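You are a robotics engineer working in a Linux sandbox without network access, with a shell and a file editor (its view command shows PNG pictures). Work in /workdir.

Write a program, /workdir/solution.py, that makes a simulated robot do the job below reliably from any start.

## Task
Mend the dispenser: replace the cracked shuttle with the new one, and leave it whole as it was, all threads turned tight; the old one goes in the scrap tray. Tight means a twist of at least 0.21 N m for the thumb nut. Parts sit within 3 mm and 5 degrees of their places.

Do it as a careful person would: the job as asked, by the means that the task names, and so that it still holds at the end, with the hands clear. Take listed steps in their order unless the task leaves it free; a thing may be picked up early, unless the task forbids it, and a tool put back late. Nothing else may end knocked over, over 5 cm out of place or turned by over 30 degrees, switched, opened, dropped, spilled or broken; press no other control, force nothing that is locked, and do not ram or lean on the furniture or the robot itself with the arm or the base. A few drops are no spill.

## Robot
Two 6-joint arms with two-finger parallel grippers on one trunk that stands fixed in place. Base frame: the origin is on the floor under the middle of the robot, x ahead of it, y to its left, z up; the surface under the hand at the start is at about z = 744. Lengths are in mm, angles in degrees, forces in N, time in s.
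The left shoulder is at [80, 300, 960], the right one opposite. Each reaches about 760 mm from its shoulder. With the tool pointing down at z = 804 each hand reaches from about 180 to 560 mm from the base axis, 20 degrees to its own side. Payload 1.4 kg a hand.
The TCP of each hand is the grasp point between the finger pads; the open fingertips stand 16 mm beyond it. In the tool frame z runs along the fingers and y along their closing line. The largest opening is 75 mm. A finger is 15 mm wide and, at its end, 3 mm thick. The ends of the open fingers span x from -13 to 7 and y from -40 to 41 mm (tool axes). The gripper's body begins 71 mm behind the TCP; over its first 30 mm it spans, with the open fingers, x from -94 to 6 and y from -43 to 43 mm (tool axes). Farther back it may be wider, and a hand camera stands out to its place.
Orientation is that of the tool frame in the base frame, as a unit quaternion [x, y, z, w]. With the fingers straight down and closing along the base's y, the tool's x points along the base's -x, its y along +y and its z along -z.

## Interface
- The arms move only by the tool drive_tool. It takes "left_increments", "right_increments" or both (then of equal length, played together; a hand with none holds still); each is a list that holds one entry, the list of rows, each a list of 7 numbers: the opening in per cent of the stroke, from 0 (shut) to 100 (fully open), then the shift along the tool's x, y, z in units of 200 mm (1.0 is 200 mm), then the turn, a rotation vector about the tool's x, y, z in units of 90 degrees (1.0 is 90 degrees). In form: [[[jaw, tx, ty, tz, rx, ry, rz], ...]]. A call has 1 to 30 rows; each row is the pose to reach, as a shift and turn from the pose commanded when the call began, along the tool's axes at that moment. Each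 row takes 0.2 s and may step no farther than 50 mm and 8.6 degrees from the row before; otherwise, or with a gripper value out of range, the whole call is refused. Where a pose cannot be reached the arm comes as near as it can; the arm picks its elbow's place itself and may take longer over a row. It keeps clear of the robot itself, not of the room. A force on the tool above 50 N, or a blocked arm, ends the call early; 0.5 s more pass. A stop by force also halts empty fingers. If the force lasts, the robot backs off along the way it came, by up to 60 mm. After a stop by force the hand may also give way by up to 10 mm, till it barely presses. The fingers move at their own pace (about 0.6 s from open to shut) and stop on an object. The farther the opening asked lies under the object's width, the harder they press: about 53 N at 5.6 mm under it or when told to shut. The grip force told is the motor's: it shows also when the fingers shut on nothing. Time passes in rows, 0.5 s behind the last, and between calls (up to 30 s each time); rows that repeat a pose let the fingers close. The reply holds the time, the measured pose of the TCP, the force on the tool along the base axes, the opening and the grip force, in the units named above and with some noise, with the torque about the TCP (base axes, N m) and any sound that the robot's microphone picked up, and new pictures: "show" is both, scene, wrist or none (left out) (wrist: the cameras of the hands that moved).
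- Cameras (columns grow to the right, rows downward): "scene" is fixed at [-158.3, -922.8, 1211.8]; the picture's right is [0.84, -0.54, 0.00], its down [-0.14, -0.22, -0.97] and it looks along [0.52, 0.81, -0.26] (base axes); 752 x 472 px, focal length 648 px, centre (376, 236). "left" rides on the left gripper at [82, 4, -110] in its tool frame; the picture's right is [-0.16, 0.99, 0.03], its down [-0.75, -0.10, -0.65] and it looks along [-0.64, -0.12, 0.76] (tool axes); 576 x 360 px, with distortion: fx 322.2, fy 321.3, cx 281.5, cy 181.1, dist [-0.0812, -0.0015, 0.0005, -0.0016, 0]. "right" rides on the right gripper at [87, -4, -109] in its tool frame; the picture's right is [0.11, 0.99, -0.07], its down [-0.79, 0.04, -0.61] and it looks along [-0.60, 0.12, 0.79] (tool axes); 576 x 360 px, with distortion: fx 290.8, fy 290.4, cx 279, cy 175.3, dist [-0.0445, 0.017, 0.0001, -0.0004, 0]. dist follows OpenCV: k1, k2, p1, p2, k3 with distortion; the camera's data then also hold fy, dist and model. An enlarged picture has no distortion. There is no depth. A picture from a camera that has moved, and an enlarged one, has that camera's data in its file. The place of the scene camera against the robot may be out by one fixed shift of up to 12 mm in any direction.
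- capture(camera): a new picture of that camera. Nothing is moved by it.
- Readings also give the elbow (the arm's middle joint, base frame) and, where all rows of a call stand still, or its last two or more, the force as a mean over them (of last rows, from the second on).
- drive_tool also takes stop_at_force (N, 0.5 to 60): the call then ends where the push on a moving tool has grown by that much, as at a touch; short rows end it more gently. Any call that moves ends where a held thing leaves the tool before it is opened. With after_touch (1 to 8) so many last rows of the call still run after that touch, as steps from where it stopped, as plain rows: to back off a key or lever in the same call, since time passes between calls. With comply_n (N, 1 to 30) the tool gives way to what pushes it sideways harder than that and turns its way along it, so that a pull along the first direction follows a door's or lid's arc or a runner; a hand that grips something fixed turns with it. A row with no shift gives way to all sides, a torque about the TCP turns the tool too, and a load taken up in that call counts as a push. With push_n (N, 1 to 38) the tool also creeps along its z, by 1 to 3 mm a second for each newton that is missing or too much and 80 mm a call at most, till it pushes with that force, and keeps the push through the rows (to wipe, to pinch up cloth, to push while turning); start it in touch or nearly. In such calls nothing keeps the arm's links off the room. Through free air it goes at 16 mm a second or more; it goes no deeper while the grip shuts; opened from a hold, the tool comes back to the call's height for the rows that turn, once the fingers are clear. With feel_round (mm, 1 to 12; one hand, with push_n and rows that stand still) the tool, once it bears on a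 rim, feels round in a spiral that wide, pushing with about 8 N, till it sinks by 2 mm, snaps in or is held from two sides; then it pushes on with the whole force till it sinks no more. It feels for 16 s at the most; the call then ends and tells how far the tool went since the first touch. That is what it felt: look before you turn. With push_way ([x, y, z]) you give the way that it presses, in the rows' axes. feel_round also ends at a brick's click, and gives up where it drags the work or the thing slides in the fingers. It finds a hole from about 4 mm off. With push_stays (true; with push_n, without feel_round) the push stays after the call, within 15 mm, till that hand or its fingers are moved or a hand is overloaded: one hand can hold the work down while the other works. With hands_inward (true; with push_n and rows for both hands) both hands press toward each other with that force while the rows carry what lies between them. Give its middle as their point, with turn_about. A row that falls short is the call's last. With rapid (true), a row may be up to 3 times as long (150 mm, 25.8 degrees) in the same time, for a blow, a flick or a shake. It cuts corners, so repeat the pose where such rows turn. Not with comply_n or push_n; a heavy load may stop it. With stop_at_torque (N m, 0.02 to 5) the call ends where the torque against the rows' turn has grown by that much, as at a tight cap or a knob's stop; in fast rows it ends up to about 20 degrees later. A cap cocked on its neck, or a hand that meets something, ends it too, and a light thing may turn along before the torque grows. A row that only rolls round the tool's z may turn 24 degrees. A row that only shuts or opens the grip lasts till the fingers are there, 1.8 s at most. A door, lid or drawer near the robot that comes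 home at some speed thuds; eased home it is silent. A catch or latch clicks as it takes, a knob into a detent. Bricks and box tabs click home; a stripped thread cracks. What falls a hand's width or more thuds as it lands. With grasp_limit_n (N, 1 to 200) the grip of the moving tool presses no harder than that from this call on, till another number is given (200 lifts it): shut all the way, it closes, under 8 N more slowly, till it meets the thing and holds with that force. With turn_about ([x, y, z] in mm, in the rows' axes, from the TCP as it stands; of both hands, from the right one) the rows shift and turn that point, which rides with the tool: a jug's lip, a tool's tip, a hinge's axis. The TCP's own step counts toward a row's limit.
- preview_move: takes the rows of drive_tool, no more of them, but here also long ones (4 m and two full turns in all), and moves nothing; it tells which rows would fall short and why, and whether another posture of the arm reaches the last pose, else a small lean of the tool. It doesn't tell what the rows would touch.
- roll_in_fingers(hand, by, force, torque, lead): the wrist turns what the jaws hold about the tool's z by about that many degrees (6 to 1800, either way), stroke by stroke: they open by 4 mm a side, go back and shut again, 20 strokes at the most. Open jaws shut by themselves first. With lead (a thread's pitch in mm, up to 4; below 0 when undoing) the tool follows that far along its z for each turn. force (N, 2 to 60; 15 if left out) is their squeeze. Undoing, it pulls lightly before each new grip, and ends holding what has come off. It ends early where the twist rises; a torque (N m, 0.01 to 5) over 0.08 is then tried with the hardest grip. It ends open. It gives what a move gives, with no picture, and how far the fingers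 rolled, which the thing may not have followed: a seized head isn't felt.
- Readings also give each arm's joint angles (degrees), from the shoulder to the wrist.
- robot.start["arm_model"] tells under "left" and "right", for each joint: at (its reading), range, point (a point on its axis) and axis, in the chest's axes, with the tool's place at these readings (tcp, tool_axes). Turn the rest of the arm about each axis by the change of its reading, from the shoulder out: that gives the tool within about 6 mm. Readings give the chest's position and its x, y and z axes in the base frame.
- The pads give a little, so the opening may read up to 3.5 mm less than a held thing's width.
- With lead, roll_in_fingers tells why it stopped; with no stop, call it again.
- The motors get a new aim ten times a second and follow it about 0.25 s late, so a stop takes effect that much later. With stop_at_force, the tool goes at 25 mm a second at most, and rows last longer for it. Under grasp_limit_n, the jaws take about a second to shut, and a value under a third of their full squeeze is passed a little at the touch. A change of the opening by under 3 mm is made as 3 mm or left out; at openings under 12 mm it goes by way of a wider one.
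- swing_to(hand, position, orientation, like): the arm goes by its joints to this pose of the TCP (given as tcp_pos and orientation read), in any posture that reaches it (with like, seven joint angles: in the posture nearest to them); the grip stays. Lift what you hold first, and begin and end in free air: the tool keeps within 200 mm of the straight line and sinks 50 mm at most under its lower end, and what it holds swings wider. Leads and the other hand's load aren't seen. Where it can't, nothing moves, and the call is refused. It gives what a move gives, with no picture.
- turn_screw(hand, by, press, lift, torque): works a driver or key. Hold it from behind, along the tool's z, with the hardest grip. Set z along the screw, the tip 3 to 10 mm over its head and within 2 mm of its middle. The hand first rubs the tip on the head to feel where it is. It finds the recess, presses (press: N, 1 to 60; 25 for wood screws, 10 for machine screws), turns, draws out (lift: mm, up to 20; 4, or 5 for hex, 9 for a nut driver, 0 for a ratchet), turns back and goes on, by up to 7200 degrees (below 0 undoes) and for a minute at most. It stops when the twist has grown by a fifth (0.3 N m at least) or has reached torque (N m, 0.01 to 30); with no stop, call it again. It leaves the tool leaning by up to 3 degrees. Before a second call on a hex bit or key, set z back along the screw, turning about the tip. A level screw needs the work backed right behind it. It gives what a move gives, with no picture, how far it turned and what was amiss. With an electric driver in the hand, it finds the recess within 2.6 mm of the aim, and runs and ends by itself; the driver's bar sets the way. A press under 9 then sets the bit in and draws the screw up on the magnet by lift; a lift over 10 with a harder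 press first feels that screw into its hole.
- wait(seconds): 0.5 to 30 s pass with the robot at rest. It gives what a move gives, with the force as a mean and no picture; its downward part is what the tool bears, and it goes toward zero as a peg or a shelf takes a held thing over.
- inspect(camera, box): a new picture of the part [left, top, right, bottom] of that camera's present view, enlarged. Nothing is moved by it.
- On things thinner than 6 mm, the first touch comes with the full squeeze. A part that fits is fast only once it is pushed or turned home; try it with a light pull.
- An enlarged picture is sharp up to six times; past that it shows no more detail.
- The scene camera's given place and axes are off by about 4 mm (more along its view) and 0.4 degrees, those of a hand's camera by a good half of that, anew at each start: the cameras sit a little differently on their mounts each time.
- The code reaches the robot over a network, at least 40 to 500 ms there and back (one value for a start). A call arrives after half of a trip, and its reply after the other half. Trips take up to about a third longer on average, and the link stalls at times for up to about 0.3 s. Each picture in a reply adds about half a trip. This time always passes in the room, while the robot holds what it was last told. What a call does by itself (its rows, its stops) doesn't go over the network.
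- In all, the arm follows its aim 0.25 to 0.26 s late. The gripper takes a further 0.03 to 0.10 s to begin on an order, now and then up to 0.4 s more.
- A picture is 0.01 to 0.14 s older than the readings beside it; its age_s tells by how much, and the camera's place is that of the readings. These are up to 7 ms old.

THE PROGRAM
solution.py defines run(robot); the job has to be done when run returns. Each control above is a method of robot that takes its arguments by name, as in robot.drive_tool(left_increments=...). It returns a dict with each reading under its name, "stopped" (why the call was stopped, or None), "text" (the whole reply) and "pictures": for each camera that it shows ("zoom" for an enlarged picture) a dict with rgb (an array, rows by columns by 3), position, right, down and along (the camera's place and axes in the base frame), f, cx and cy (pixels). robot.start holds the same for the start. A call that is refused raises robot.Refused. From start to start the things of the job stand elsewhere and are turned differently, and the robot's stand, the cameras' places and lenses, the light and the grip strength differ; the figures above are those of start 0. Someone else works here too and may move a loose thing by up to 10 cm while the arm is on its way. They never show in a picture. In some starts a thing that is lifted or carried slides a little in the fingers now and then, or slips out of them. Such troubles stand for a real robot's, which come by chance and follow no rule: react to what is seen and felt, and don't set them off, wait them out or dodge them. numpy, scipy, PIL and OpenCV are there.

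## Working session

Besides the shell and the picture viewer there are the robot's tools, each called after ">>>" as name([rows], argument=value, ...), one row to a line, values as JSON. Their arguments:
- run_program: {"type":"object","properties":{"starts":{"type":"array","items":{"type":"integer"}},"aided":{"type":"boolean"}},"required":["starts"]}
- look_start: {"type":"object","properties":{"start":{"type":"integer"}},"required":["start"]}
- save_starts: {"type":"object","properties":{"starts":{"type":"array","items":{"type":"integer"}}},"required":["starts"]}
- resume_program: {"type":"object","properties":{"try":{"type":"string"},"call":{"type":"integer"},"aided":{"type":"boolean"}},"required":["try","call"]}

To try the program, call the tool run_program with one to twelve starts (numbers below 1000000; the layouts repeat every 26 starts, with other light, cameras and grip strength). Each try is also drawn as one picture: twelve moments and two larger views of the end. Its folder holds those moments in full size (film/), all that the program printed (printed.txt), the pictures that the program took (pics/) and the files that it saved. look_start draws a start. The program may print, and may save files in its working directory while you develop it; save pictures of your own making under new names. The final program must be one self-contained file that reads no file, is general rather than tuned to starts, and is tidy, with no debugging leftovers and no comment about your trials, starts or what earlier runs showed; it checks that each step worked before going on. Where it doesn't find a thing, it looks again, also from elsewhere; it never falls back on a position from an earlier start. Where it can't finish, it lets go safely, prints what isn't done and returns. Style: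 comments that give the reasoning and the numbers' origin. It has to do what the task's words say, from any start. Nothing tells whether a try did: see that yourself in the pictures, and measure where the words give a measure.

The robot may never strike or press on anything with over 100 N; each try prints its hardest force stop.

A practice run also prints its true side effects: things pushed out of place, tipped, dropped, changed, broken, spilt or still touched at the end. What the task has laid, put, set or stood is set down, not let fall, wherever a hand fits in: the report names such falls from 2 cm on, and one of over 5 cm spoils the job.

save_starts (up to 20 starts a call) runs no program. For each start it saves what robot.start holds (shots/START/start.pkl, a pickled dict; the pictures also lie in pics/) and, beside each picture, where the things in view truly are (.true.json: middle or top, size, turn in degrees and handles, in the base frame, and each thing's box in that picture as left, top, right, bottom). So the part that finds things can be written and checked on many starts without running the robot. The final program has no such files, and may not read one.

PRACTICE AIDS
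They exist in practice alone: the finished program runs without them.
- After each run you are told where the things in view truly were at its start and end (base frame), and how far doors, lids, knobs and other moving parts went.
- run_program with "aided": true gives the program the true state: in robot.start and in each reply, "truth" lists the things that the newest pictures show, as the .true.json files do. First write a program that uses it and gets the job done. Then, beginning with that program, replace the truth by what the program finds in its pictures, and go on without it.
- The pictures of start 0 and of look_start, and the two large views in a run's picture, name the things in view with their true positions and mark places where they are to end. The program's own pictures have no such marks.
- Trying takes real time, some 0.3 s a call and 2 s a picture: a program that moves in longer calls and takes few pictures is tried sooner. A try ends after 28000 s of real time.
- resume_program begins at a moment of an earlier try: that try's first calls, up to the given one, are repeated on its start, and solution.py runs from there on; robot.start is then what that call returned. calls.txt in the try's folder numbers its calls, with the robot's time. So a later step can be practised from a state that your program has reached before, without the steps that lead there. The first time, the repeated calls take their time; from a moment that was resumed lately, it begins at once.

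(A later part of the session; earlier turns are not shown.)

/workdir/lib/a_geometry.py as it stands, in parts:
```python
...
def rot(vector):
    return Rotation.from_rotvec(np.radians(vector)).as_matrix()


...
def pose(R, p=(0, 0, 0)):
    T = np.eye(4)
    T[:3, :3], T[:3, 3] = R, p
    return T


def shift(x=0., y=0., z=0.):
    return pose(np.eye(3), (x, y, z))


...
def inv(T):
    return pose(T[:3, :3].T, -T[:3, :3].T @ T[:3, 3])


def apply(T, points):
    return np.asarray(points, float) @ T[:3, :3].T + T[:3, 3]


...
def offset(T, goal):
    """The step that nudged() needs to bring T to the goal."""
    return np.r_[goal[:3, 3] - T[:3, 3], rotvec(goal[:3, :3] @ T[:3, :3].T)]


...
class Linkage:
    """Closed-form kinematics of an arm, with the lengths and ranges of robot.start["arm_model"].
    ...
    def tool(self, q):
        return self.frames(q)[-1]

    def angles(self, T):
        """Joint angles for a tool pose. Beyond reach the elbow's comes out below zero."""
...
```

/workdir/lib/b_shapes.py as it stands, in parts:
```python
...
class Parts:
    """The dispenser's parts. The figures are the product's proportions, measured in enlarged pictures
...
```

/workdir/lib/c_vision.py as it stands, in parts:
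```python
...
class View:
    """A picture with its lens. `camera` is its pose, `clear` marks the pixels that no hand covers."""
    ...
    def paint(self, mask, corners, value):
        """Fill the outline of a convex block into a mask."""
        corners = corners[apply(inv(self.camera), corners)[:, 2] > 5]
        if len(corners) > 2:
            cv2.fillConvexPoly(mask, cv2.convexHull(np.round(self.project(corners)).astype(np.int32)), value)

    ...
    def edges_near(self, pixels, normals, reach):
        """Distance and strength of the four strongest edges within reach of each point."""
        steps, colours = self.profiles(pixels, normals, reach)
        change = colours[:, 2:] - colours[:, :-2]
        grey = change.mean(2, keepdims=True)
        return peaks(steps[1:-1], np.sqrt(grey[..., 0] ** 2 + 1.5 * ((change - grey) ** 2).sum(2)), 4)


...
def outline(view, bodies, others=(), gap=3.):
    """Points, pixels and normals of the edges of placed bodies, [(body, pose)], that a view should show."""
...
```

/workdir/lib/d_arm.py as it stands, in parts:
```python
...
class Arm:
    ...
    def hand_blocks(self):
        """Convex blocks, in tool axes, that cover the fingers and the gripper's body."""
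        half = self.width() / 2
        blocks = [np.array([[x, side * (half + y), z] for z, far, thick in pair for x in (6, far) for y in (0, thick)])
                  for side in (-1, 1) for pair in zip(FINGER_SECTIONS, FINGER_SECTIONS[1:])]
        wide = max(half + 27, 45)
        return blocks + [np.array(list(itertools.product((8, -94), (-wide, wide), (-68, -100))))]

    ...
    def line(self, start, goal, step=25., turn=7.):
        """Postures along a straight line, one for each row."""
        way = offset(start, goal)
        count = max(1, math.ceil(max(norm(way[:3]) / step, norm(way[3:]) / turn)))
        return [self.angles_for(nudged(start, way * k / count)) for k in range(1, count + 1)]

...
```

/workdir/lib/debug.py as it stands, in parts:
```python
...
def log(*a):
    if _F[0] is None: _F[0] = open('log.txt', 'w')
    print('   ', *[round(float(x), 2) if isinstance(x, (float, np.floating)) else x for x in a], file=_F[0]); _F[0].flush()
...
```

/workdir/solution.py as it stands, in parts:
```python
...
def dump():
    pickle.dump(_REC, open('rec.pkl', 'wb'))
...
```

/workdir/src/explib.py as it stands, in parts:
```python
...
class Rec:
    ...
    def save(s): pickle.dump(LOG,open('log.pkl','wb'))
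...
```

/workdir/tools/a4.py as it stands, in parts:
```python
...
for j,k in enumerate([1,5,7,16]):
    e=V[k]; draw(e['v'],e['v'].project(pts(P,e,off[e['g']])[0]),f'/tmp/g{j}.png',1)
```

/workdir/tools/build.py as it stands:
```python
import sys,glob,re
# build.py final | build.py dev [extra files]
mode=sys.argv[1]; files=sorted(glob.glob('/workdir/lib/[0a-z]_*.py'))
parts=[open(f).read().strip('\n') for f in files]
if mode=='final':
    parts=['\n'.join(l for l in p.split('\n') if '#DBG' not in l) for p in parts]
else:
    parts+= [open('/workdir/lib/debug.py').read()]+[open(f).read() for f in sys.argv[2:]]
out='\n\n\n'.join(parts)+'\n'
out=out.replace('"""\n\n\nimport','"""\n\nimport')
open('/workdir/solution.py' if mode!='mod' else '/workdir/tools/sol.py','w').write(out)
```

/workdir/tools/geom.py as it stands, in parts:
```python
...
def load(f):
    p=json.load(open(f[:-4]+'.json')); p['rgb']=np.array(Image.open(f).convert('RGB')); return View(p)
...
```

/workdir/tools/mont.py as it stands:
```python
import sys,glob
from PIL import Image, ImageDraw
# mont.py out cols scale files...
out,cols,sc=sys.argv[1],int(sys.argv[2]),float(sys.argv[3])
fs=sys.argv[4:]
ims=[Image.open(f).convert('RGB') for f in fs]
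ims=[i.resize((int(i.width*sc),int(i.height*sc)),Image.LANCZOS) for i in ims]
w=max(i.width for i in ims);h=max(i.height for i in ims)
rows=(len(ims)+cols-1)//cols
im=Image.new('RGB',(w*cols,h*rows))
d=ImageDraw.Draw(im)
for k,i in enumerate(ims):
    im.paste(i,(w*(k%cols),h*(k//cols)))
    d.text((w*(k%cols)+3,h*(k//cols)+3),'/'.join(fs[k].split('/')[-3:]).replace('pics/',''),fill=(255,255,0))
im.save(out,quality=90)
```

View /workdir/runs/010_start16/film.png

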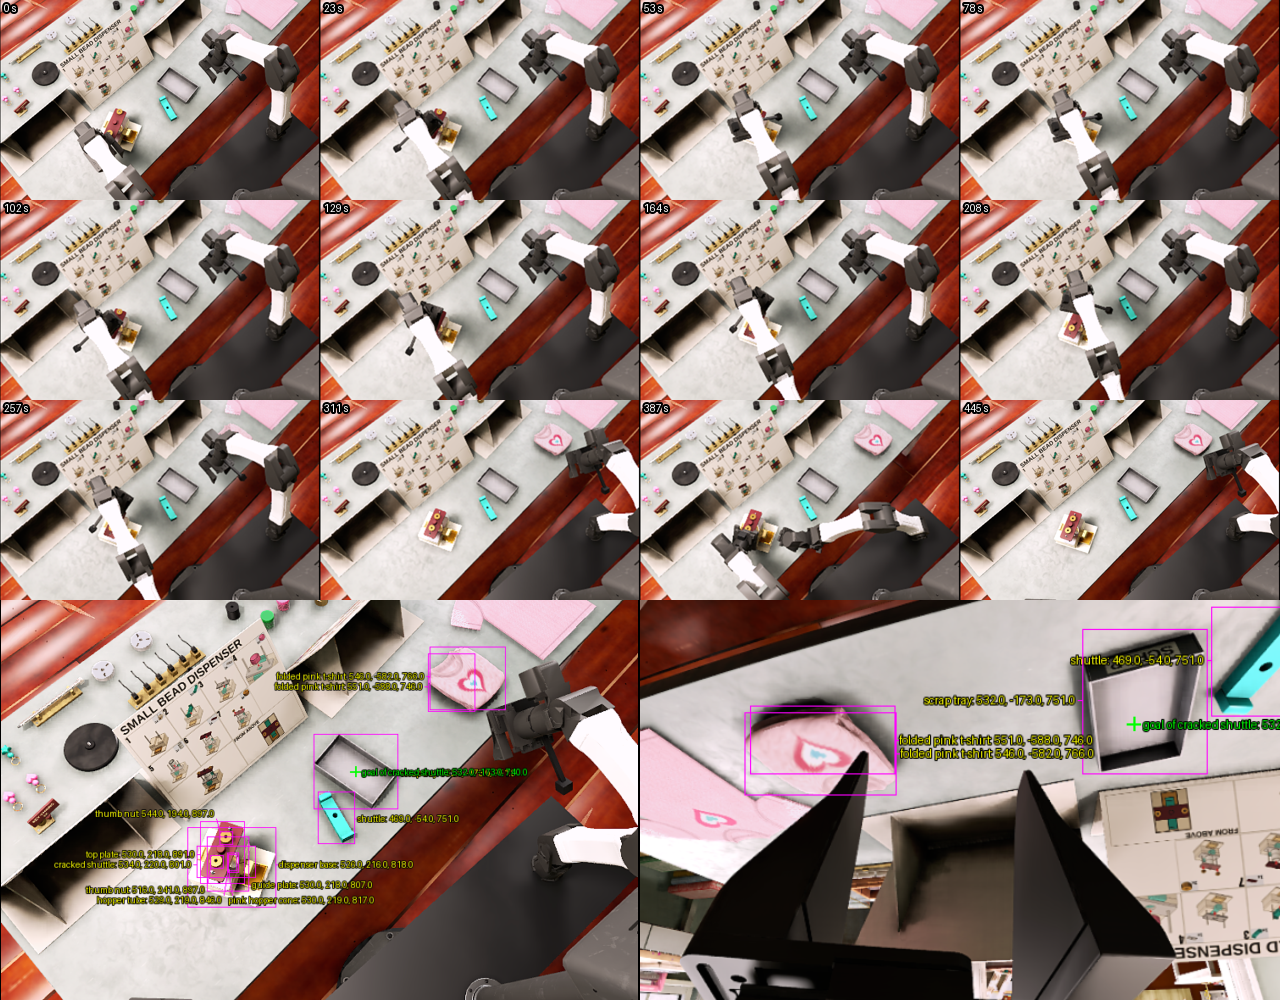

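```bash
cd /workdir && cat > tools/lg.sh <<'E'
#!/bin/bash
# lg.sh run from to  (call numbers)
awk -v a=$2 -v b=$3 '/^ *#[0-9]+ /{n=substr($1,2)+0} n>=a&&n<=b' runs/$1/log.txt | grep -vE "^ *#[0-9]+ (cap|ins)" | sed 's/  */ /g' | cut -c1-${4:-170}
E
chmod +x tools/lg.sh; tools/lg.sh 010_start2 312 345; ls runs/010_start2/*.jpg | xargs -n1 basename | tr '\n' ' '; ls runs/010_start16/*.jpg | xargs -n1 basename | tr '\n' ' '; cd runs; python3 ../tools/mont.py /tmp/m.jpg 3 0.55 010_start2/o*atguide.jpg 010_start16/o*atguide.jpg $(ls 010_start16/o*lift.jpg|tail -1) 010_start2/o*preknob.jpg 010_start16/o*preknob.jpg 010_start23/o*preknob.jpg 010_start2/o*atknob.jpg 010_start16/o*atknob.jpg $(ls 010_start2/o*pull.jpg|tail -1)
```

```text
 look right 0.76 res [-2.32 -4.82 1.83 -0.66 0.01 0.02]
 #313 drive R 7r t488.6 p[512.5,115.8,847.1] F[-4.6,-4.8,0.9] M[0.02,-0.09,0.04] w75.0 g0.1 
 look right 0.75 res [ 1. -2.45 2.51 -0.29 -0.12 -0.49]
 #315 drive R 7r t491.4 p[511.4,117.8,839.6] F[1.4,1.6,-0.2] M[0.03,0.01,0.02] w75.0 g0.0 
 look right 0.7 res [ 0.23 -2.94 1.86 -0.78 0.05 -0.05]
 guide err [-0.3 -0.15 1.13 -0.23 0.16 0.18]
 #317 drive R 1r t493.7 p[511.0,117.4,838.7] F[-0.41,0.11,-0.15] M[0.1,-0.09,-0.01] w47.0 g58.0 
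 look right 0.69 res [ 0.32 -2.9 2.16 -0.74 0.07 -0.14]
 #319 drive R 5r t496.0 p[511.3,117.2,840.2] F[2.7,1.9,-2.1] M[0.09,-0.11,0.02] w47.0 g57.9 
 look right 0.68 res [-0.03 -2.32 1.06 -0.71 0.12 0.49]
 STACK [ 0.19 -0.59 0.56] [-0.37 -0.12 -0.42] 0.99
 #321 drive R 5r t498.4 p[511.3,116.0,842.3] F[5.2,4.5,-6.3] M[0.0,0.08,0.1] w47.0 g58.3 
 look right 0.68 res [-0.13 -1.6 -0.01 -0.46 0.05 0.78]
 STACK [ 0.35 -0.56 1.47] [-0.42 -0.42 -0.41] 0.99
 #323 drive R 5r t500.8 p[507.2,112.2,847.2] F[5.5,5.6,-6.4] M[-0.04,0.02,0.14] w47.0 g58.0 
 look right 0.8 res [ 4.26 2.75 -0.47 -0.51 -0.1 0.91]
 STACK [ 0.23 -0.22 6.77] [-0.1 -0.52 -0.19] 0.89
 #325 drive R 4r t502.9 p[506.0,109.8,872.8] F[4.6,3.8,-3.4] M[-0.05,-0.01,0.03] w47.0 g57.7 
 look right 0.77 res [ 5.63 5.68 -0.16 -0.71 -0.02 0.55]
 STACK [-0.02 -0.19 33.26] [-0.25 -0.09 -0.27] 0.92
 #327 drive R 6r t505.5 p[505.4,109.3,867.5] F[1.4,1.9,0.1] M[0.0,-0.09,0.02] w47.0 g57.8 
 look right 0.85 res [ 5.91 5.84 1.37 -0.81 -0.09 0.61]
 STACK [-0.12 -0.2 28.6 ] [-0.16 -0.41 -0.22] 0.99
 #329 drive R 5r t507.9 p[505.7,109.2,855.3] F[1.3,0.6,0.3] M[0.02,-0.09,0.02] w47.0 g58.4 
 look right 0.8 res [ 5.88 5.84 1.65 -0.44 -0.19 -0.73]
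 STACK [ 0.01 -0.2 16.55] [-0.41 -0.14 -0.23] 1.0
 TRUTH [('dispenser base', [528.0, 136.0, 823.0], -126.0, 0), ('top plate', [530.0, 132.0, 908.0], -126.0, 4)]
 CHECKPOINT lifted call 331 real 729.21
 slack 45.77 38.58 43.55
 #332 drive L 29r t515.5 p[443.1,221.5,958.7] F[-1.2,-0.4,1.7] M[-0.02,0.03,0.06] w60.0 g0.0 
 #333 drive L 6r t517.5 p[477.7,197.6,829.2] F[-1.7,0.3,2.7] M[0.0,0.13,-0.05] w60.0 g0.0 
 look left 0.45 res [ 5.6 6.36 -4.75 3.73 -0.95 5.14]
 #335 drive L 4r t519.7 p[500.5,175.5,806.9] F[-4.9,2.8,0.9] M[-0.05,-0.02,-0.05] w60.0 g0.1 
 look left 0.49 res [ 7.44 9.66 -3.11 3.55 -0.33 5.45]
 #337 drive L 7r t522.5 p[504.7,173.5,805.8] F[1.7,3.0,-0.6] M[-0.3,0.08,-0.04] w59.8 g0.0 
 look left 0.74 res [ 9.82 12.41 -0.45 1.37 -0.49 3.39]
 knob err [ 4.39 10.05 3.05 -1.78 -0.06 -0.79]
 #339 drive L 1r t524.7 p[498.4,164.9,805.6] F[-1.58,0.77,1.58] M[-0.06,0.05,0.02] w30.7 g58.1 
 look left 0.83 res [11.47 10.67 0.72 2.6 1.16 1.51]
 #341 drive L 6r t527.4 p[480.6,177.3,803.9] F[8.4,-2.1,0.0] M[0.01,0.19,-0.3] w30.5 g56.4 
 look left 0.79 res [12.84 9.78 -0.31 0.44 -0.54 -0.64]
 held moved [-2.27 -0.19 1.3 -0.3 0.7 0.22] 0.69 in O [ 0.2 -17.26 49.33] [4.51 2.52 0.52]
 #344 drive L 6r t530.5 p[458.2,191.4,809.2] F[-1.3,-2.1,-1.9] M[-0.01,-0.01,-0.12] w30.2 g54.9 
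 look left 0.71 res [13.7 9.82 2.3 0.45 -0.29 -0.82]
o0180_park.jpg o0184_parked.jpg o0289_park.jpg o0293_parked.jpg o0312_pre.jpg o0316_atguide.jpg o0320_lift.jpg o0322_lift.jpg o0334_preknob.jpg o0338_atknob.jpg o0343_pull.jpg o0346_pull.jpg o0349_pull.jpg o0352_pull.jpg o0365_enter.jpg o0378_enter.jpg o0391_enter.jpg o0394_in.jpg o0397_in.jpg o0400_in.jpg o0403_done.jpg o0412_lowered.jpg o0082_park.jpg o0086_parked.jpg o0185_park.jpg o0189_parked.jpg o0208_pre.jpg o0212_atguide.jpg o0216_lift.jpg o0218_lift.jpg o0231_preknob.jpg o0235_atknob.jpg o0240_pull.jpg o0243_pull.jpg o0246_pull.jpg o0249_pull.jpg o0262_enter.jpg o0275_enter.jpg o0288_enter.jpg o0291_in.jpg o0294_in.jpg o0297_in.jpg o0300_done.jpg o0310_lowered.jpg 
```

View /tmp/m.jpg

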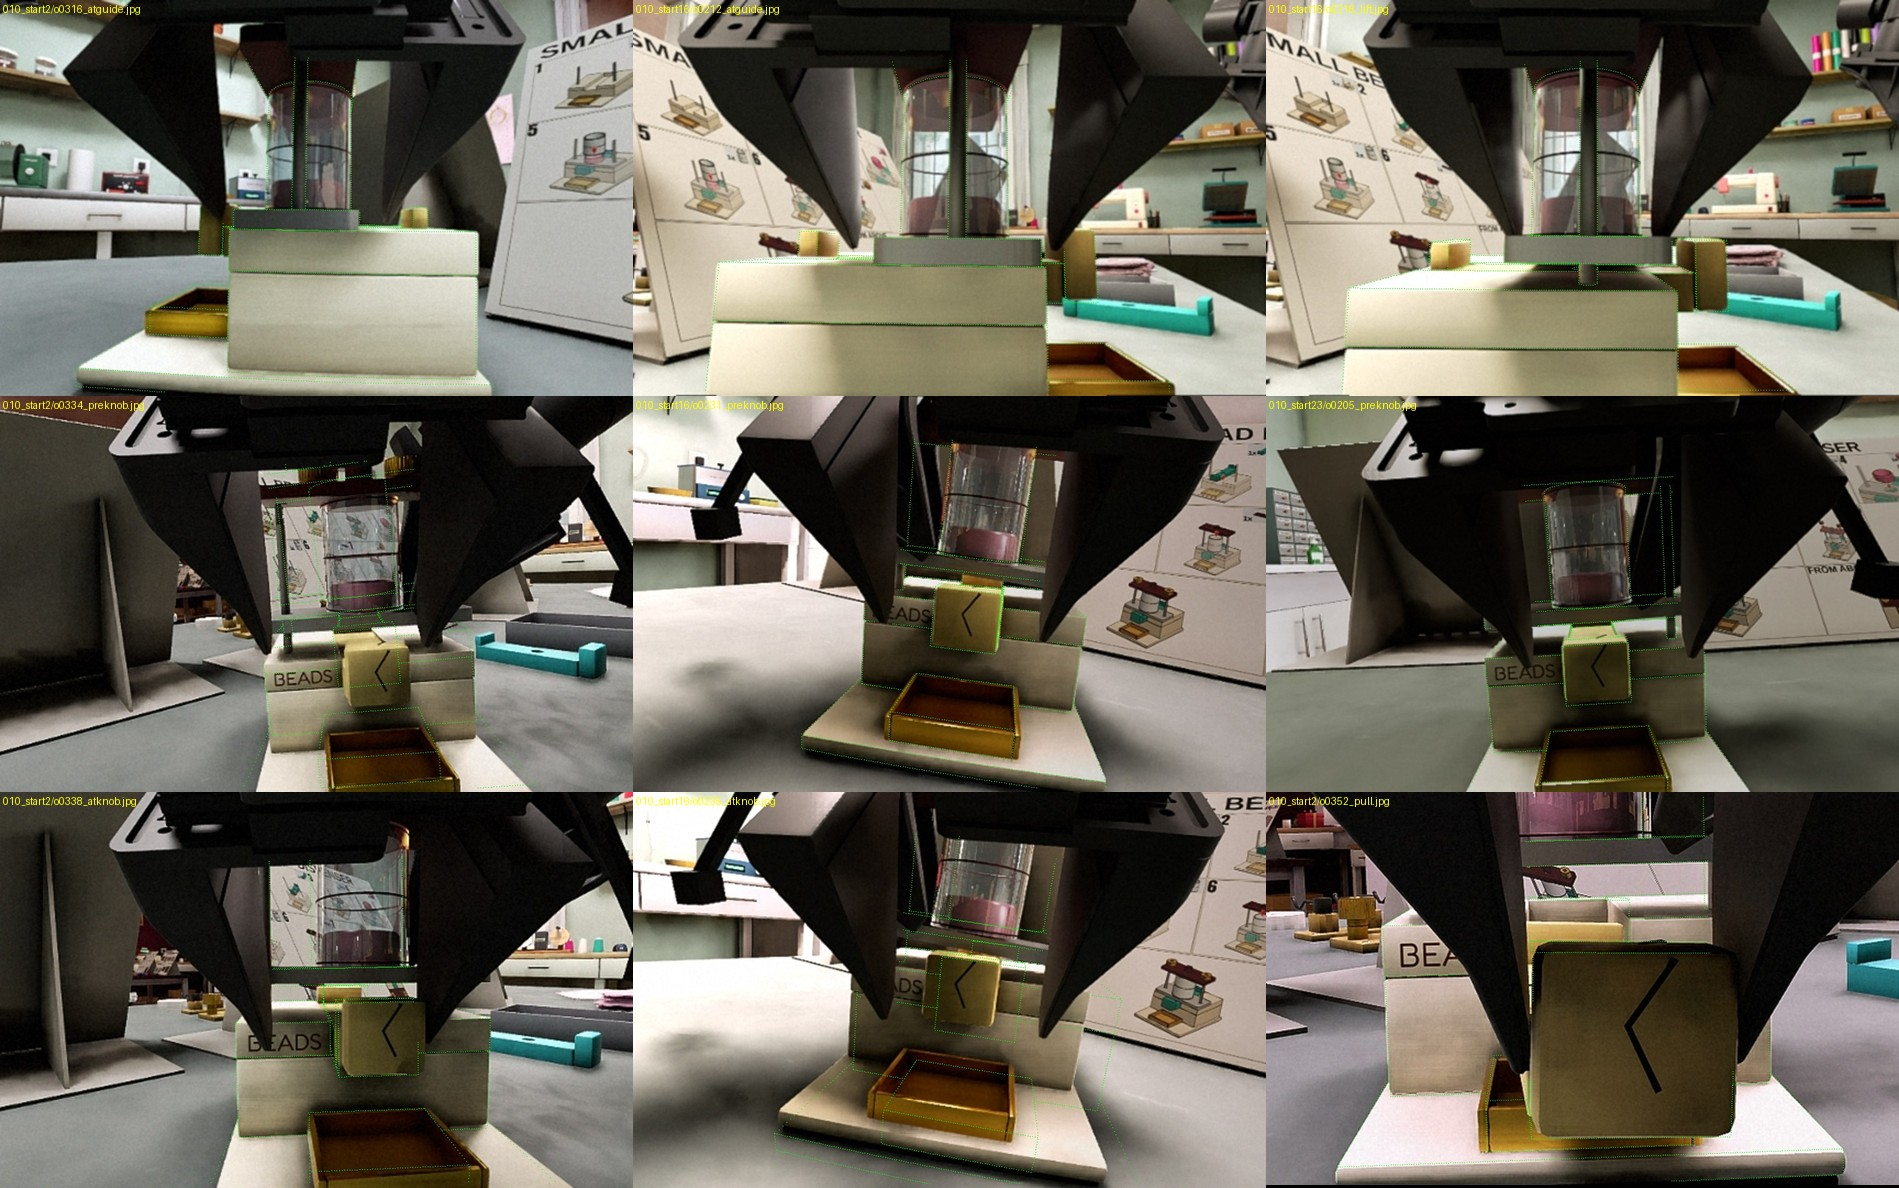

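```bash
cd /workdir && python3 tools/build.py mod && cat > tools/ident.py <<'E'
import sys,pickle; sys.path.insert(0,'/workdir/tools')
from sol import *
def jac(lk,q):
    T=lk.tool(q); return np.stack([offset(T,lk.tool(q+.01*e))/.01 for e in np.eye(6)],1)  # mm/deg, deg/deg
def rows(run):
    s=int(run.split('start')[1]); st=pickle.load(open(f'/workdir/shots/{s%26}/start.pkl','rb')); rec=pickle.load(open(f'/workdir/runs/{run}/rec.pkl','rb'))
    out={}
    for side in('left','right'):
        lk=Linkage(st,side); rd=lambda r:pose(Rotation.from_quat(r[side+'_orientation']).as_matrix(),r[side+'_tcp_pos']); C=rd(st); D=[]; qp=lk.angles(C)
        for n,(c,a,r) in enumerate(rec,1):
            if c!='drive_tool' or side+'_increments' not in a: continue
            w=np.array(a[side+'_increments'][0][-1]); C=C@pose(rot(w[4:]*90),w[1:4]*200)
            if r['stopped']: print('stopped',run,n,r['stopped']); break
            q=lk.angles(rd(r)); qc=lk.angles(C); J=jac(lk,q); F=np.array(r[side+'_ft_force']); M=np.array(r[side+'_ft_torque'])
            tau=J[:3].T@F*57.3/1000+J[3:].T@M
            D.append(np.r_[n,qc-q,tau,q-qp,r[side+'_grip_force'],len(a[side+'_increments'][0]),q]); qp=q
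        out[side]=np.array(D)
    return out
if __name__=='__main__':
    from PIL import Image,ImageDraw
    im=Image.new('RGB',(1800,900),'white'); d=ImageDraw.Draw(im)
    for col,run in zip(('red','blue','green'),('010_start16','010_start2','010_start23')):
        for side,D in rows(run).items():
            K=[np.polyfit(D[:,1+j],-D[:,7+j],1) for j in range(6)]; print(run,side,len(D),'K Nm/rad',np.array(K)[:,0]*57.3,'b',np.array(K)[:,1],'res',np.array([np.std(np.polyval(K[j],D[:,1+j])+D[:,7+j]) for j in range(6)]))
            for j in range(6):
                for r in D:
                    x=150+300*j+r[1+j]*70; y=150+r[7+j]*(40 if j<3 else 250); d.ellipse([x-1,y-1,x+1,y+1],fill=col)
                    if r[19]<5:
                        x=150+300*j+np.arcsinh(r[13+j]*3)*25; y=(450 if side=='left' else 750)-r[1+j]*100; d.ellipse([x-2,y-2,x+2,y+2],fill=col)
    for j in range(6):
        d.line([150+300*j,0,150+300*j,900],fill='gray'); d.line([300*j,0,300*j,900],fill='black')
    for y in(150,450,750,400,500,700,800): d.line([0,y,1800,y],fill='gray' if y%300==150 else (220,220,220))
    im.save('/tmp/k.png')
E
python3 tools/ident.py
```

```text
010_start16 left 173 K Nm/rad [ 69.69   4.4   61.22 -35.28   7.62  22.89] b [-0.12 -0.42 -0.67 -0.61 -0.01  0.07] res [0.52 1.08 1.64 1.36 0.15 0.21]
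010_start16 right 40 K Nm/rad [ 67.76 -19.16  96.54  12.34   3.11   5.09] b [ 0.14 -0.28  0.1  -0.42 -0.    0.02] res [0.39 0.76 1.38 1.22 0.16 0.1 ]
010_start2 left 276 K Nm/rad [66.21  6.1  44.55  8.15  9.79 21.04] b [ 0.04 -0.21 -0.36 -0.64  0.01  0.02] res [0.41 1.08 1.75 1.66 0.14 0.22]
010_start2 right 27 K Nm/rad [36.54 47.52 81.58  3.76 -5.33 10.87] b [-0.04 -0.2  -0.08 -0.06  0.01  0.01] res [0.3  0.63 0.99 0.75 0.13 0.07]
010_start23 left 164 K Nm/rad [63.97 -0.66 76.33 -8.44  8.42 20.99] b [ 0.   -0.28 -0.57 -0.69  0.    0.07] res [0.4  0.78 1.21 0.99 0.12 0.18]
010_start23 right 27 K Nm/rad [68.53 27.48 63.73  0.71  1.47 12.68] b [ 0.04 -0.49 -0.5  -0.28 -0.03 -0.02] res [0.54 0.91 1.25 1.06 0.27 0.15]
```

View /tmp/k.png

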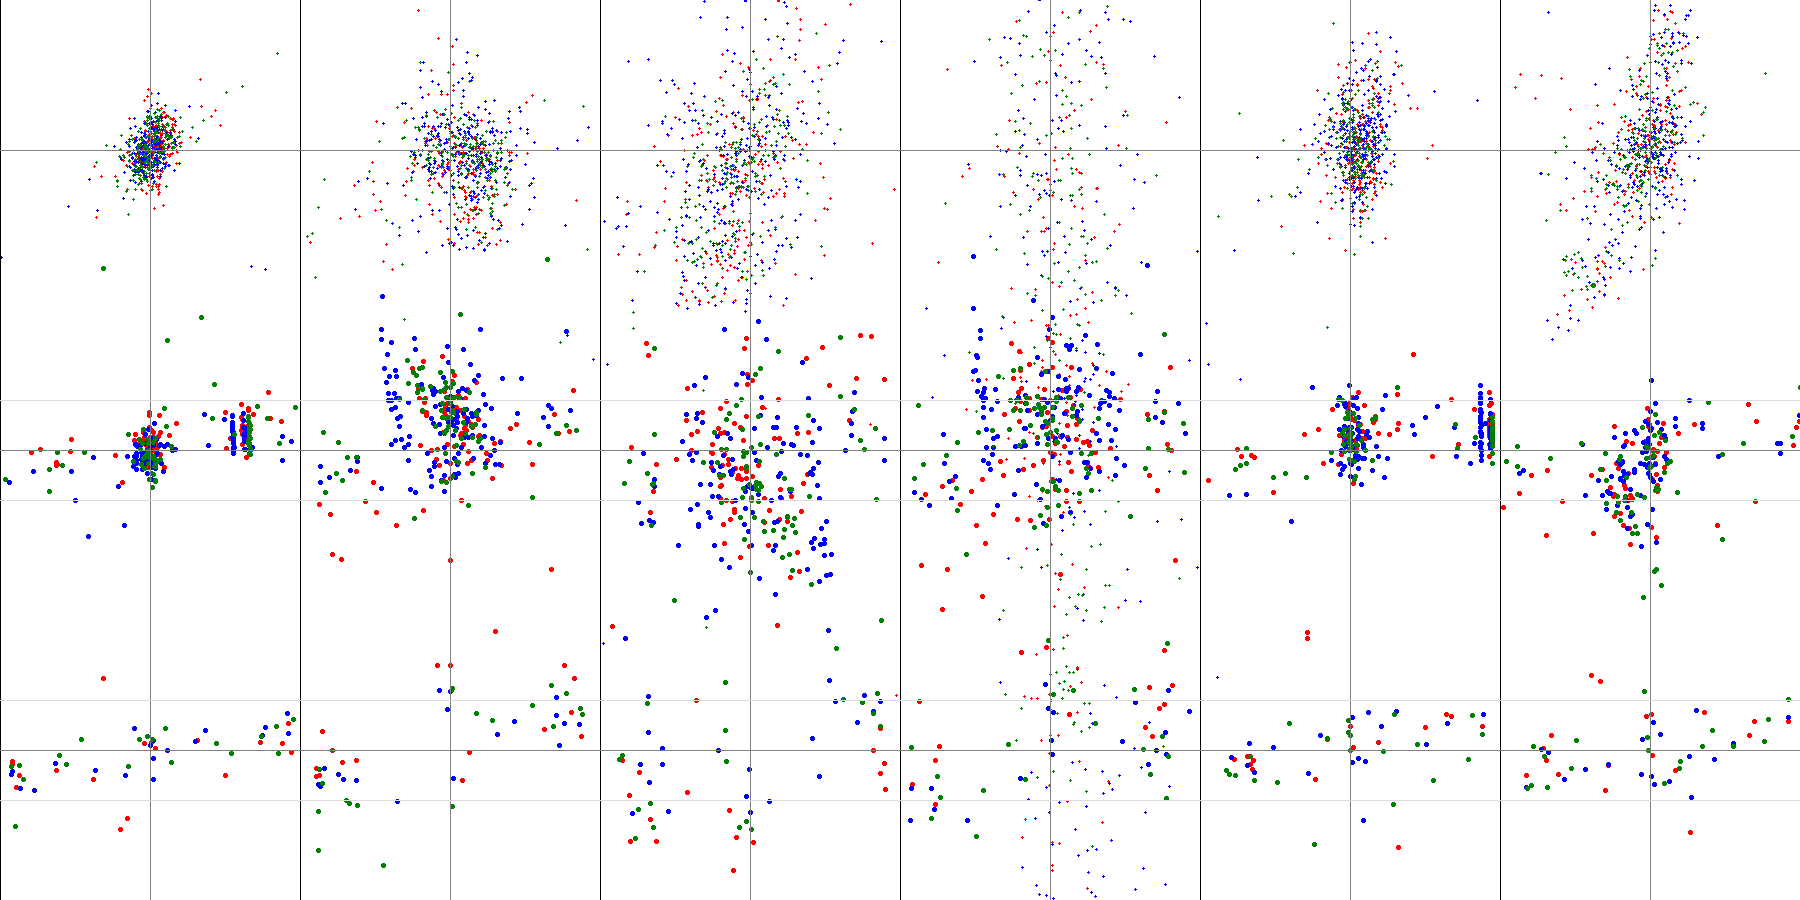

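```bash
cd /workdir && cat > /tmp/a.py <<'E'
import sys; sys.path.insert(0,'/workdir/tools')
from ident import *
for run,side,a,b in(('010_start2','right',315,330),('010_start16','left',210,228),('010_start23','left',185,200),('010_start16','left',55,70)):
    D=rows(run)[side]; rec=pickle.load(open(f'/workdir/runs/{run}/rec.pkl','rb')); print(run,side)
    for r in D:
        if a<=r[0]<=b and r[19]>5:
            q=rec[int(r[0])-1][2]; print(int(r[0]),'dq',r[1:7],'tau',-r[7:13],'F',q[side+'_ft_force'],q.get(side+'_mean force'),q[side+'_ft_torque'],q[side+'_tcp_pos'][2])
    print(r[21:])
print(rec[189][2]['text'])
E
python3 /tmp/a.py
```

```text
010_start2 right
317 dq [ 0.03  0.13 -0.14  0.17  0.03 -0.17] tau [-0.31  0.48  0.14  0.12  0.12 -0.02] F [-1.1, -0.3, 0.8] [-0.41, 0.11, -0.15] [0.1, -0.09, -0.01] 838.7
319 dq [ 0.09 -1.18  0.22  0.3   0.25  0.17] tau [ 0.25 -0.71  0.28  0.27 -0.15  0.09] F [2.7, 1.9, -2.1] None [0.09, -0.11, 0.02] 840.2
321 dq [ 0.04 -2.63  0.04  1.34  0.05  0.45] tau [ 0.03 -2.99 -0.54 -0.13 -0.14  0.06] F [5.2, 4.5, -6.3] None [0.0, 0.08, 0.1] 842.3
323 dq [-0.04 -2.84 -0.73  0.8  -0.13  0.45] tau [-0.38 -2.92 -0.28  0.09 -0.06  0.13] F [5.5, 5.6, -6.4] None [-0.04, 0.02, 0.14] 847.2
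325 dq [ 0.   -1.35 -0.12  0.09 -0.13  0.58] tau [ 0.16 -1.49  0.27  0.31 -0.2   0.11] F [4.6, 3.8, -3.4] None [-0.05, -0.01, 0.03] 872.8
327 dq [-0.22 -0.16  0.33 -0.57 -0.54  0.3 ] tau [-0.29  0.34  0.76  0.44  0.02  0.07] F [1.4, 1.9, 0.1] None [0.0, -0.09, 0.02] 867.5
329 dq [-0.21  0.13  0.55 -1.08 -0.59  0.34] tau [ 0.24  0.4   0.6   0.35 -0.1   0.09] F [1.3, 0.6, 0.3] None [0.02, -0.09, 0.02] 855.3
[-21.38 -21.8  109.73  69.2   -2.2   -1.55]
010_start16 left
213 dq [-0.07  0.1   0.18 -0.23 -0.27 -0.14] tau [ 0.15  0.11 -0.47 -0.16 -0.23 -0.06] F [-2.3, 0.1, 0.5] [-1.15, 0.01, 0.66] [-0.07, -0.22, -0.03] 822.1
215 dq [ 0.02 -0.97 -0.24  0.92  0.11 -0.12] tau [ 0.29 -1.49 -1.09 -0.33  0.1   0.02] F [-0.4, -0.7, -3.7] None [-0.12, -0.14, 0.05] 825.7
217 dq [ 0.38 -1.99 -0.28  1.67  2.07  0.07] tau [ 0.1  -2.32 -0.58  0.11  0.64 -0.09] F [3.7, -1.1, -6.8] None [0.01, -0.09, 0.14] 829.9
219 dq [ 0.73 -1.57  0.08  0.14  2.44 -0.62] tau [ 1.08 -1.72 -0.12  0.34  0.3  -0.17] F [4.1, -3.2, -5.5] None [0.12, -0.14, 0.08] 842.3
221 dq [ 0.93 -1.36  0.18 -0.01  2.65 -0.57] tau [ 0.98 -0.9   0.34  0.39  0.21 -0.03] F [3.8, -3.2, -3.2] None [0.15, -0.02, 0.2] 842.1
223 dq [ 1.01 -1.09  0.16 -0.05  2.74 -0.43] tau [ 0.62 -1.12  0.09  0.27  0.3  -0.02] F [3.4, -2.3, -3.6] None [0.1, -0.01, 0.18] 841.4
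225 dq [ 0.88 -1.    0.4  -0.58  2.36 -0.73] tau [ 0.84 -1.29 -0.32  0.12  0.25 -0.09] F [2.2, -2.5, -3.9] None [0.16, -0.11, 0.13] 841.2
[ 40.88  -9.17 100.9   65.71  -2.81  -6.98]
010_start23 left
[37.4  -5.88 96.47 70.03 -1.94 -4.99]
010_start16 left
60 dq [ 0.11  0.2   0.05 -0.08  0.15  0.08] tau [ 0.15  0.26 -0.19 -0.32  0.01  0.07] F [-1.7, -0.2, 0.6] [-1.17, -0.37, 0.39] [0.07, -0.08, 0.03] 916.6
61 dq [ 0.12  0.67 -0.66  0.39  0.01 -1.06] tau [-0.98 -1.12 -2.83 -2.25  0.21 -0.45] F [-8.7, 3.6, -1.8] None [-0.02, -0.02, -0.05] 919.8
62 dq [-0.01 -0.9  -1.03  0.81 -0.04 -0.13] tau [-0.36 -2.36 -2.41 -0.88 -0.04 -0.09] F [-4.5, 1.5, -5.9] None [0.01, -0.35, -0.02] 920.9
63 dq [ 0.08 -0.12  0.72 -0.99  0.1  -0.16] tau [ 0.81  1.38  3.01  2.12 -0.09  0.29] F [9.5, -3.2, 3.1] None [0.07, 0.33, 0.0] 920.5
66 dq [ 0.39  0.48 -0.61  0.67  0.31  0.51] tau [-0.06  0.03 -0.14 -0.15  0.03  0.03] F [-0.7, 0.2, 0.1] [0.29, -0.14, -0.14] [0.01, -0.02, 0.01] 917.2
67 dq [-0.1   0.32 -0.11 -0.13  0.4  -0.63] tau [-1.02 -1.25 -3.18 -2.36  0.18 -0.39] F [-10.4, 3.9, -2.7] None [-0.08, -0.33, -0.06] 920.3
68 dq [ 0.07 -0.95 -1.04  0.63  0.38  0.32] tau [-0.27 -2.78 -2.76 -1.03 -0.09 -0.15] F [-4.8, 1.4, -6.7] None [0.04, -0.28, -0.04] 921.2
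69 dq [ 0.09 -0.3   0.97 -1.25  0.36  0.22] tau [ 0.62  1.39  2.07  1.18 -0.17  0.17] F [5.3, -2.2, 3.3] None [-0.06, 0.26, 0.02] 920.9
[ 40.88  -9.17 100.9   65.71  -2.81  -6.98]
taken
```

```bash
cd /workdir && ls runs/010_start16/pics | grep png | head -20 | tr '\n' ' '; head -12 runs/010_start16/calls.txt | cut -c1-150; tail -2 runs/010_start16/calls.txt | cut -c1-150; ls -la runs/010_start16/*.pkl; cat > tools/ds010.py <<'E'
import sys,json,glob,re; sys.path.insert(0,'/workdir/tools')
from PIL import Image
out=[]
for run in ('010_start16','010_start2','010_start23'):
    ns={'__name__':'x'}; exec(open(f'/workdir/runs/{run}/solution.py').read(),ns); np=ns['np']
    class Rb: start={}
    g=ns['restore'](Rb,f'/workdir/runs/{run}/ck_lowered.pkl'); L=open(f'/workdir/runs/{run}/log.txt').read().split('\n'); rec=ns['pickle'].load(open(f'/workdir/runs/{run}/rec.pkl','rb'))
    pics=[f for f in sorted(glob.glob(f'/workdir/runs/{run}/pics/*.png')) if '/000_' not in f]; caps=[(i,l) for i,l in enumerate(L) if re.match(r' *#\d+ (cap|ins)',l)]; print(len(pics),len(caps))
    k=0
    for f,(i,l) in zip(pics,caps):
        if L[i+1].strip().startswith('look'):
            A,q,T=g.obs[k]; k+=1; n=int(l.split()[0][1:]); w=[r[2] for r in rec[:n] if 'left_tcp_pos' in r[2]][-1][A.side+'_gripper_width']
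            out.append(dict(run=run,call=n,f=f,side=A.side,T=T,mount=A.mount,w=w,k=g.k,share=float(L[i+1].split()[2]),pred=ns['inv'](A.linkage.tool(q+A.offsets)@A.mount)@g.O))
ns['pickle'].dump(out,open('/tmp/ds010.pkl','wb'))
for r in ('010_start16','010_start2','010_start23'): print([(o['call'],o['share']) for o in out if o['run']==r])
E
python3 tools/ds010.py
```

```text
000_left.png 000_right.png 000_scene.png 003_left.png 004_left.png 007_left.png 009_left.png 012_left.png 014_left.png 015_zoom.png 033_left.png 034_zoom.png 052_left.png 053_zoom.png 071_left.png 072_zoom.png 097_left.png 098_zoom.png 101_left.png 102_zoom.png 1 1.4 s drive_tool
2 3.3 s drive_tool
3 3.5 s capture
4 3.8 s capture
5 5.7 s drive_tool
6 5.9 s capture
7 8.5 s drive_tool
8 8.7 s capture
9 11.0 s drive_tool
10 11.2 s capture
11 12.8 s drive_tool
12 13.0 s capture
314 445.0 s drive_tool
315 445.2 s capture
-rw-r--r-- 1 agent agent 2460342 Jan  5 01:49 runs/010_start16/ck_lifted.pkl
-rw-r--r-- 1 agent agent 2466398 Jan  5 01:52 runs/010_start16/ck_lowered.pkl
-rw-r--r-- 1 agent agent 2457589 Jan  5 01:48 runs/010_start16/ck_parked.pkl
-rw-r--r-- 1 agent agent 2462164 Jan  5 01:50 runs/010_start16/ck_pulled.pkl
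-rw-r--r-- 1 agent agent 1151743 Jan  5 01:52 runs/010_start16/rec.pkl
102 102
114 114
98 98
[(4, 0.82), (6, 0.82), (8, 0.89), (10, 0.85), (12, 0.84), (27, 0.85), (42, 0.85), (57, 0.85), (77, 0.84), (81, 0.8), (85, 0.82), (89, 0.99), (91, 0.87), (106, 0.85), (121, 0.77), (136, 0.8), (151, 0.9), (172, 0.85), (180, 0.89), (184, 0.87), (188, 0.95), (197, 0.89), (199, 0.88), (201, 0.93), (208, 0.75), (210, 0.77), (212, 0.75), (214, 0.73), (216, 0.79), (218, 0.8), (220, 0.87), (222, 0.86), (224, 0.86), (226, 0.86), (231, 0.7), (233, 0.37), (235, 0.37), (237, 0.42), (239, 0.58), (242, 0.74), (245, 0.77), (248, 0.79), (252, 0.82), (255, 0.83), (258, 0.82), (261, 0.8), (265, 0.88), (268, 0.83), (271, 0.87), (274, 0.84), (278, 0.8), (281, 0.85), (284, 0.81), (287, 0.83), (290, 0.8), (293, 0.76), (296, 0.75), (300, 0.61), (306, 0.34), (310, 0.37)]
[(4, 0.9), (6, 0.91), (8, 0.94), (10, 0.83), (12, 0.9), (27, 0.89), (42, 0.9), (57, 0.88), (72, 0.89), (87, 0.89), (102, 0.89), (117, 0.88), (134, 0.9), (155, 0.89), (175, 0.9), (179, 0.92), (183, 0.86), (187, 0.95), (189, 0.94), (204, 0.97), (219, 0.93), (234, 0.93), (249, 0.93), (270, 0.94), (284, 0.88), (288, 0.9), (292, 0.91), (301, 0.84), (303, 0.84), (305, 0.87), (312, 0.76), (314, 0.75), (316, 0.7), (318, 0.69), (320, 0.68), (322, 0.68), (324, 0.8), (326, 0.77), (328, 0.85), (330, 0.8), (334, 0.45), (336, 0.49), (338, 0.74), (340, 0.83), (342, 0.79), (345, 0.71), (348, 0.73), (351, 0.76), (355, 0.75), (358, 0.72), (361, 0.71), (364, 0.74), (368, 0.72), (371, 0.74), (374, 0.72), (377, 0.74), (381, 0.73), (384, 0.71), (387, 0.79), (390, 0.73), (393, 0.79), (396, 0.78), (399, 0.7), (403, 0.61), (408, 0.64), (412, 0.67)]
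[(4, 0.91), (6, 0.95), (8, 0.93), (10, 0.89), (12, 0.9), (27, 0.9), (42, 0.91), (57, 0.93), (75, 0.89), (79, 0.91), (83, 0.87), (87, 0.97), (89, 0.97), (104, 0.99), (119, 0.98), (134, 0.98), (154, 0.95), (158, 0.96), (162, 0.96), (171, 0.77), (173, 0.86), (175, 0.72), (182, 0.74), (184, 0.69), (186, 0.71), (188, 0.68), (190, 0.68), (192, 0.71), (194, 0.73), (196, 0.74), (198, 0.74), (200, 0.74), (205, 0.63), (207, 0.24), (209, 0.27), (211, 0.29), (213, 0.4), (216, 0.64), (219, 0.72), (222, 0.76), (226, 0.79), (229, 0.75), (232, 0.75), (235, 0.8), (239, 0.77), (242, 0.79), (245, 0.78), (248, 0.76), (252, 0.76), (255, 0.77), (258, 0.76), (261, 0.81), (264, 0.76), (267, 0.77), (270, 0.69), (274, 0.66), (280, 0.43), (284, 0.58)]
```

```bash
cd /workdir && cat > tools/geo2.py <<'E'
import sys,json,pickle; sys.path.insert(0,'/workdir/tools')
from sol import *
from PIL import Image
DS=pickle.load(open('/tmp/ds010.pkl','rb'))
class FA(Arm):
    def __init__(s,w): s.w=w
    def width(s): return s.w
def load(o):
    p=json.load(open(o['f'][:-4]+'.json')); p['rgb']=np.array(Image.open(o['f']).convert('RGB')); v=View(p); v.camera=inv(o['T']); tool=v.camera@inv(o['mount'])
    for b in FA(o['w']).hand_blocks(): v.paint(v.clear,apply(tool,b),0)
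    v.clear=cv2.erode(v.clear,np.ones((5,5))); return v
def get(s,c): return [o for o in DS if o['run']==f'010_start{s}' and o['call']==c][0]
def draw(v,bodies,f,others=(),zoom=3):
    im=cv2.resize(v.rgb,None,fx=zoom,fy=zoom,interpolation=cv2.INTER_CUBIC); im=(255*(im/255.)**.7).astype(np.uint8)
    _,px,n=outline(v,bodies,others,2.); pl,h=v.edges_near(px,n,1.5); ok=((abs(pl)<1)&(h>3)).any(1)
    for (u,w),k in zip(px,ok):
        x,y=int((u+.5)*zoom),int((w+.5)*zoom); im[y-1:y+1,x-1:x+1]=(0,255,0) if k else (255,0,0)
    cv2.imwrite(f,im[::-1,::-1,::-1])
if __name__=='__main__':
    for j,(s,c) in enumerate([(16,265),(16,208),(23,175),(2,305)]):
        o=get(s,c); v=load(o); p=Parts(o['k']); draw(v,[(p.base,np.eye(4))]+([(p.shuttle,shift(z=p.channel_floor))]+[(b,np.eye(4)) for b in(p.guide,p.tube,p.top)] if j else []),f'/tmp/g{j}.png')
E
python3 tools/geo2.py; python3 - <<'E'
from PIL import Image
im=Image.new('RGB',(2000,1500))
for j in range(4): im.paste(Image.open(f'/tmp/g{j}.png').crop((400,330,1400,1080)),(1000*(j%2),750*(j//2)))
im.save('/tmp/m.jpg',quality=90)
E
```

```text
(no output)
```

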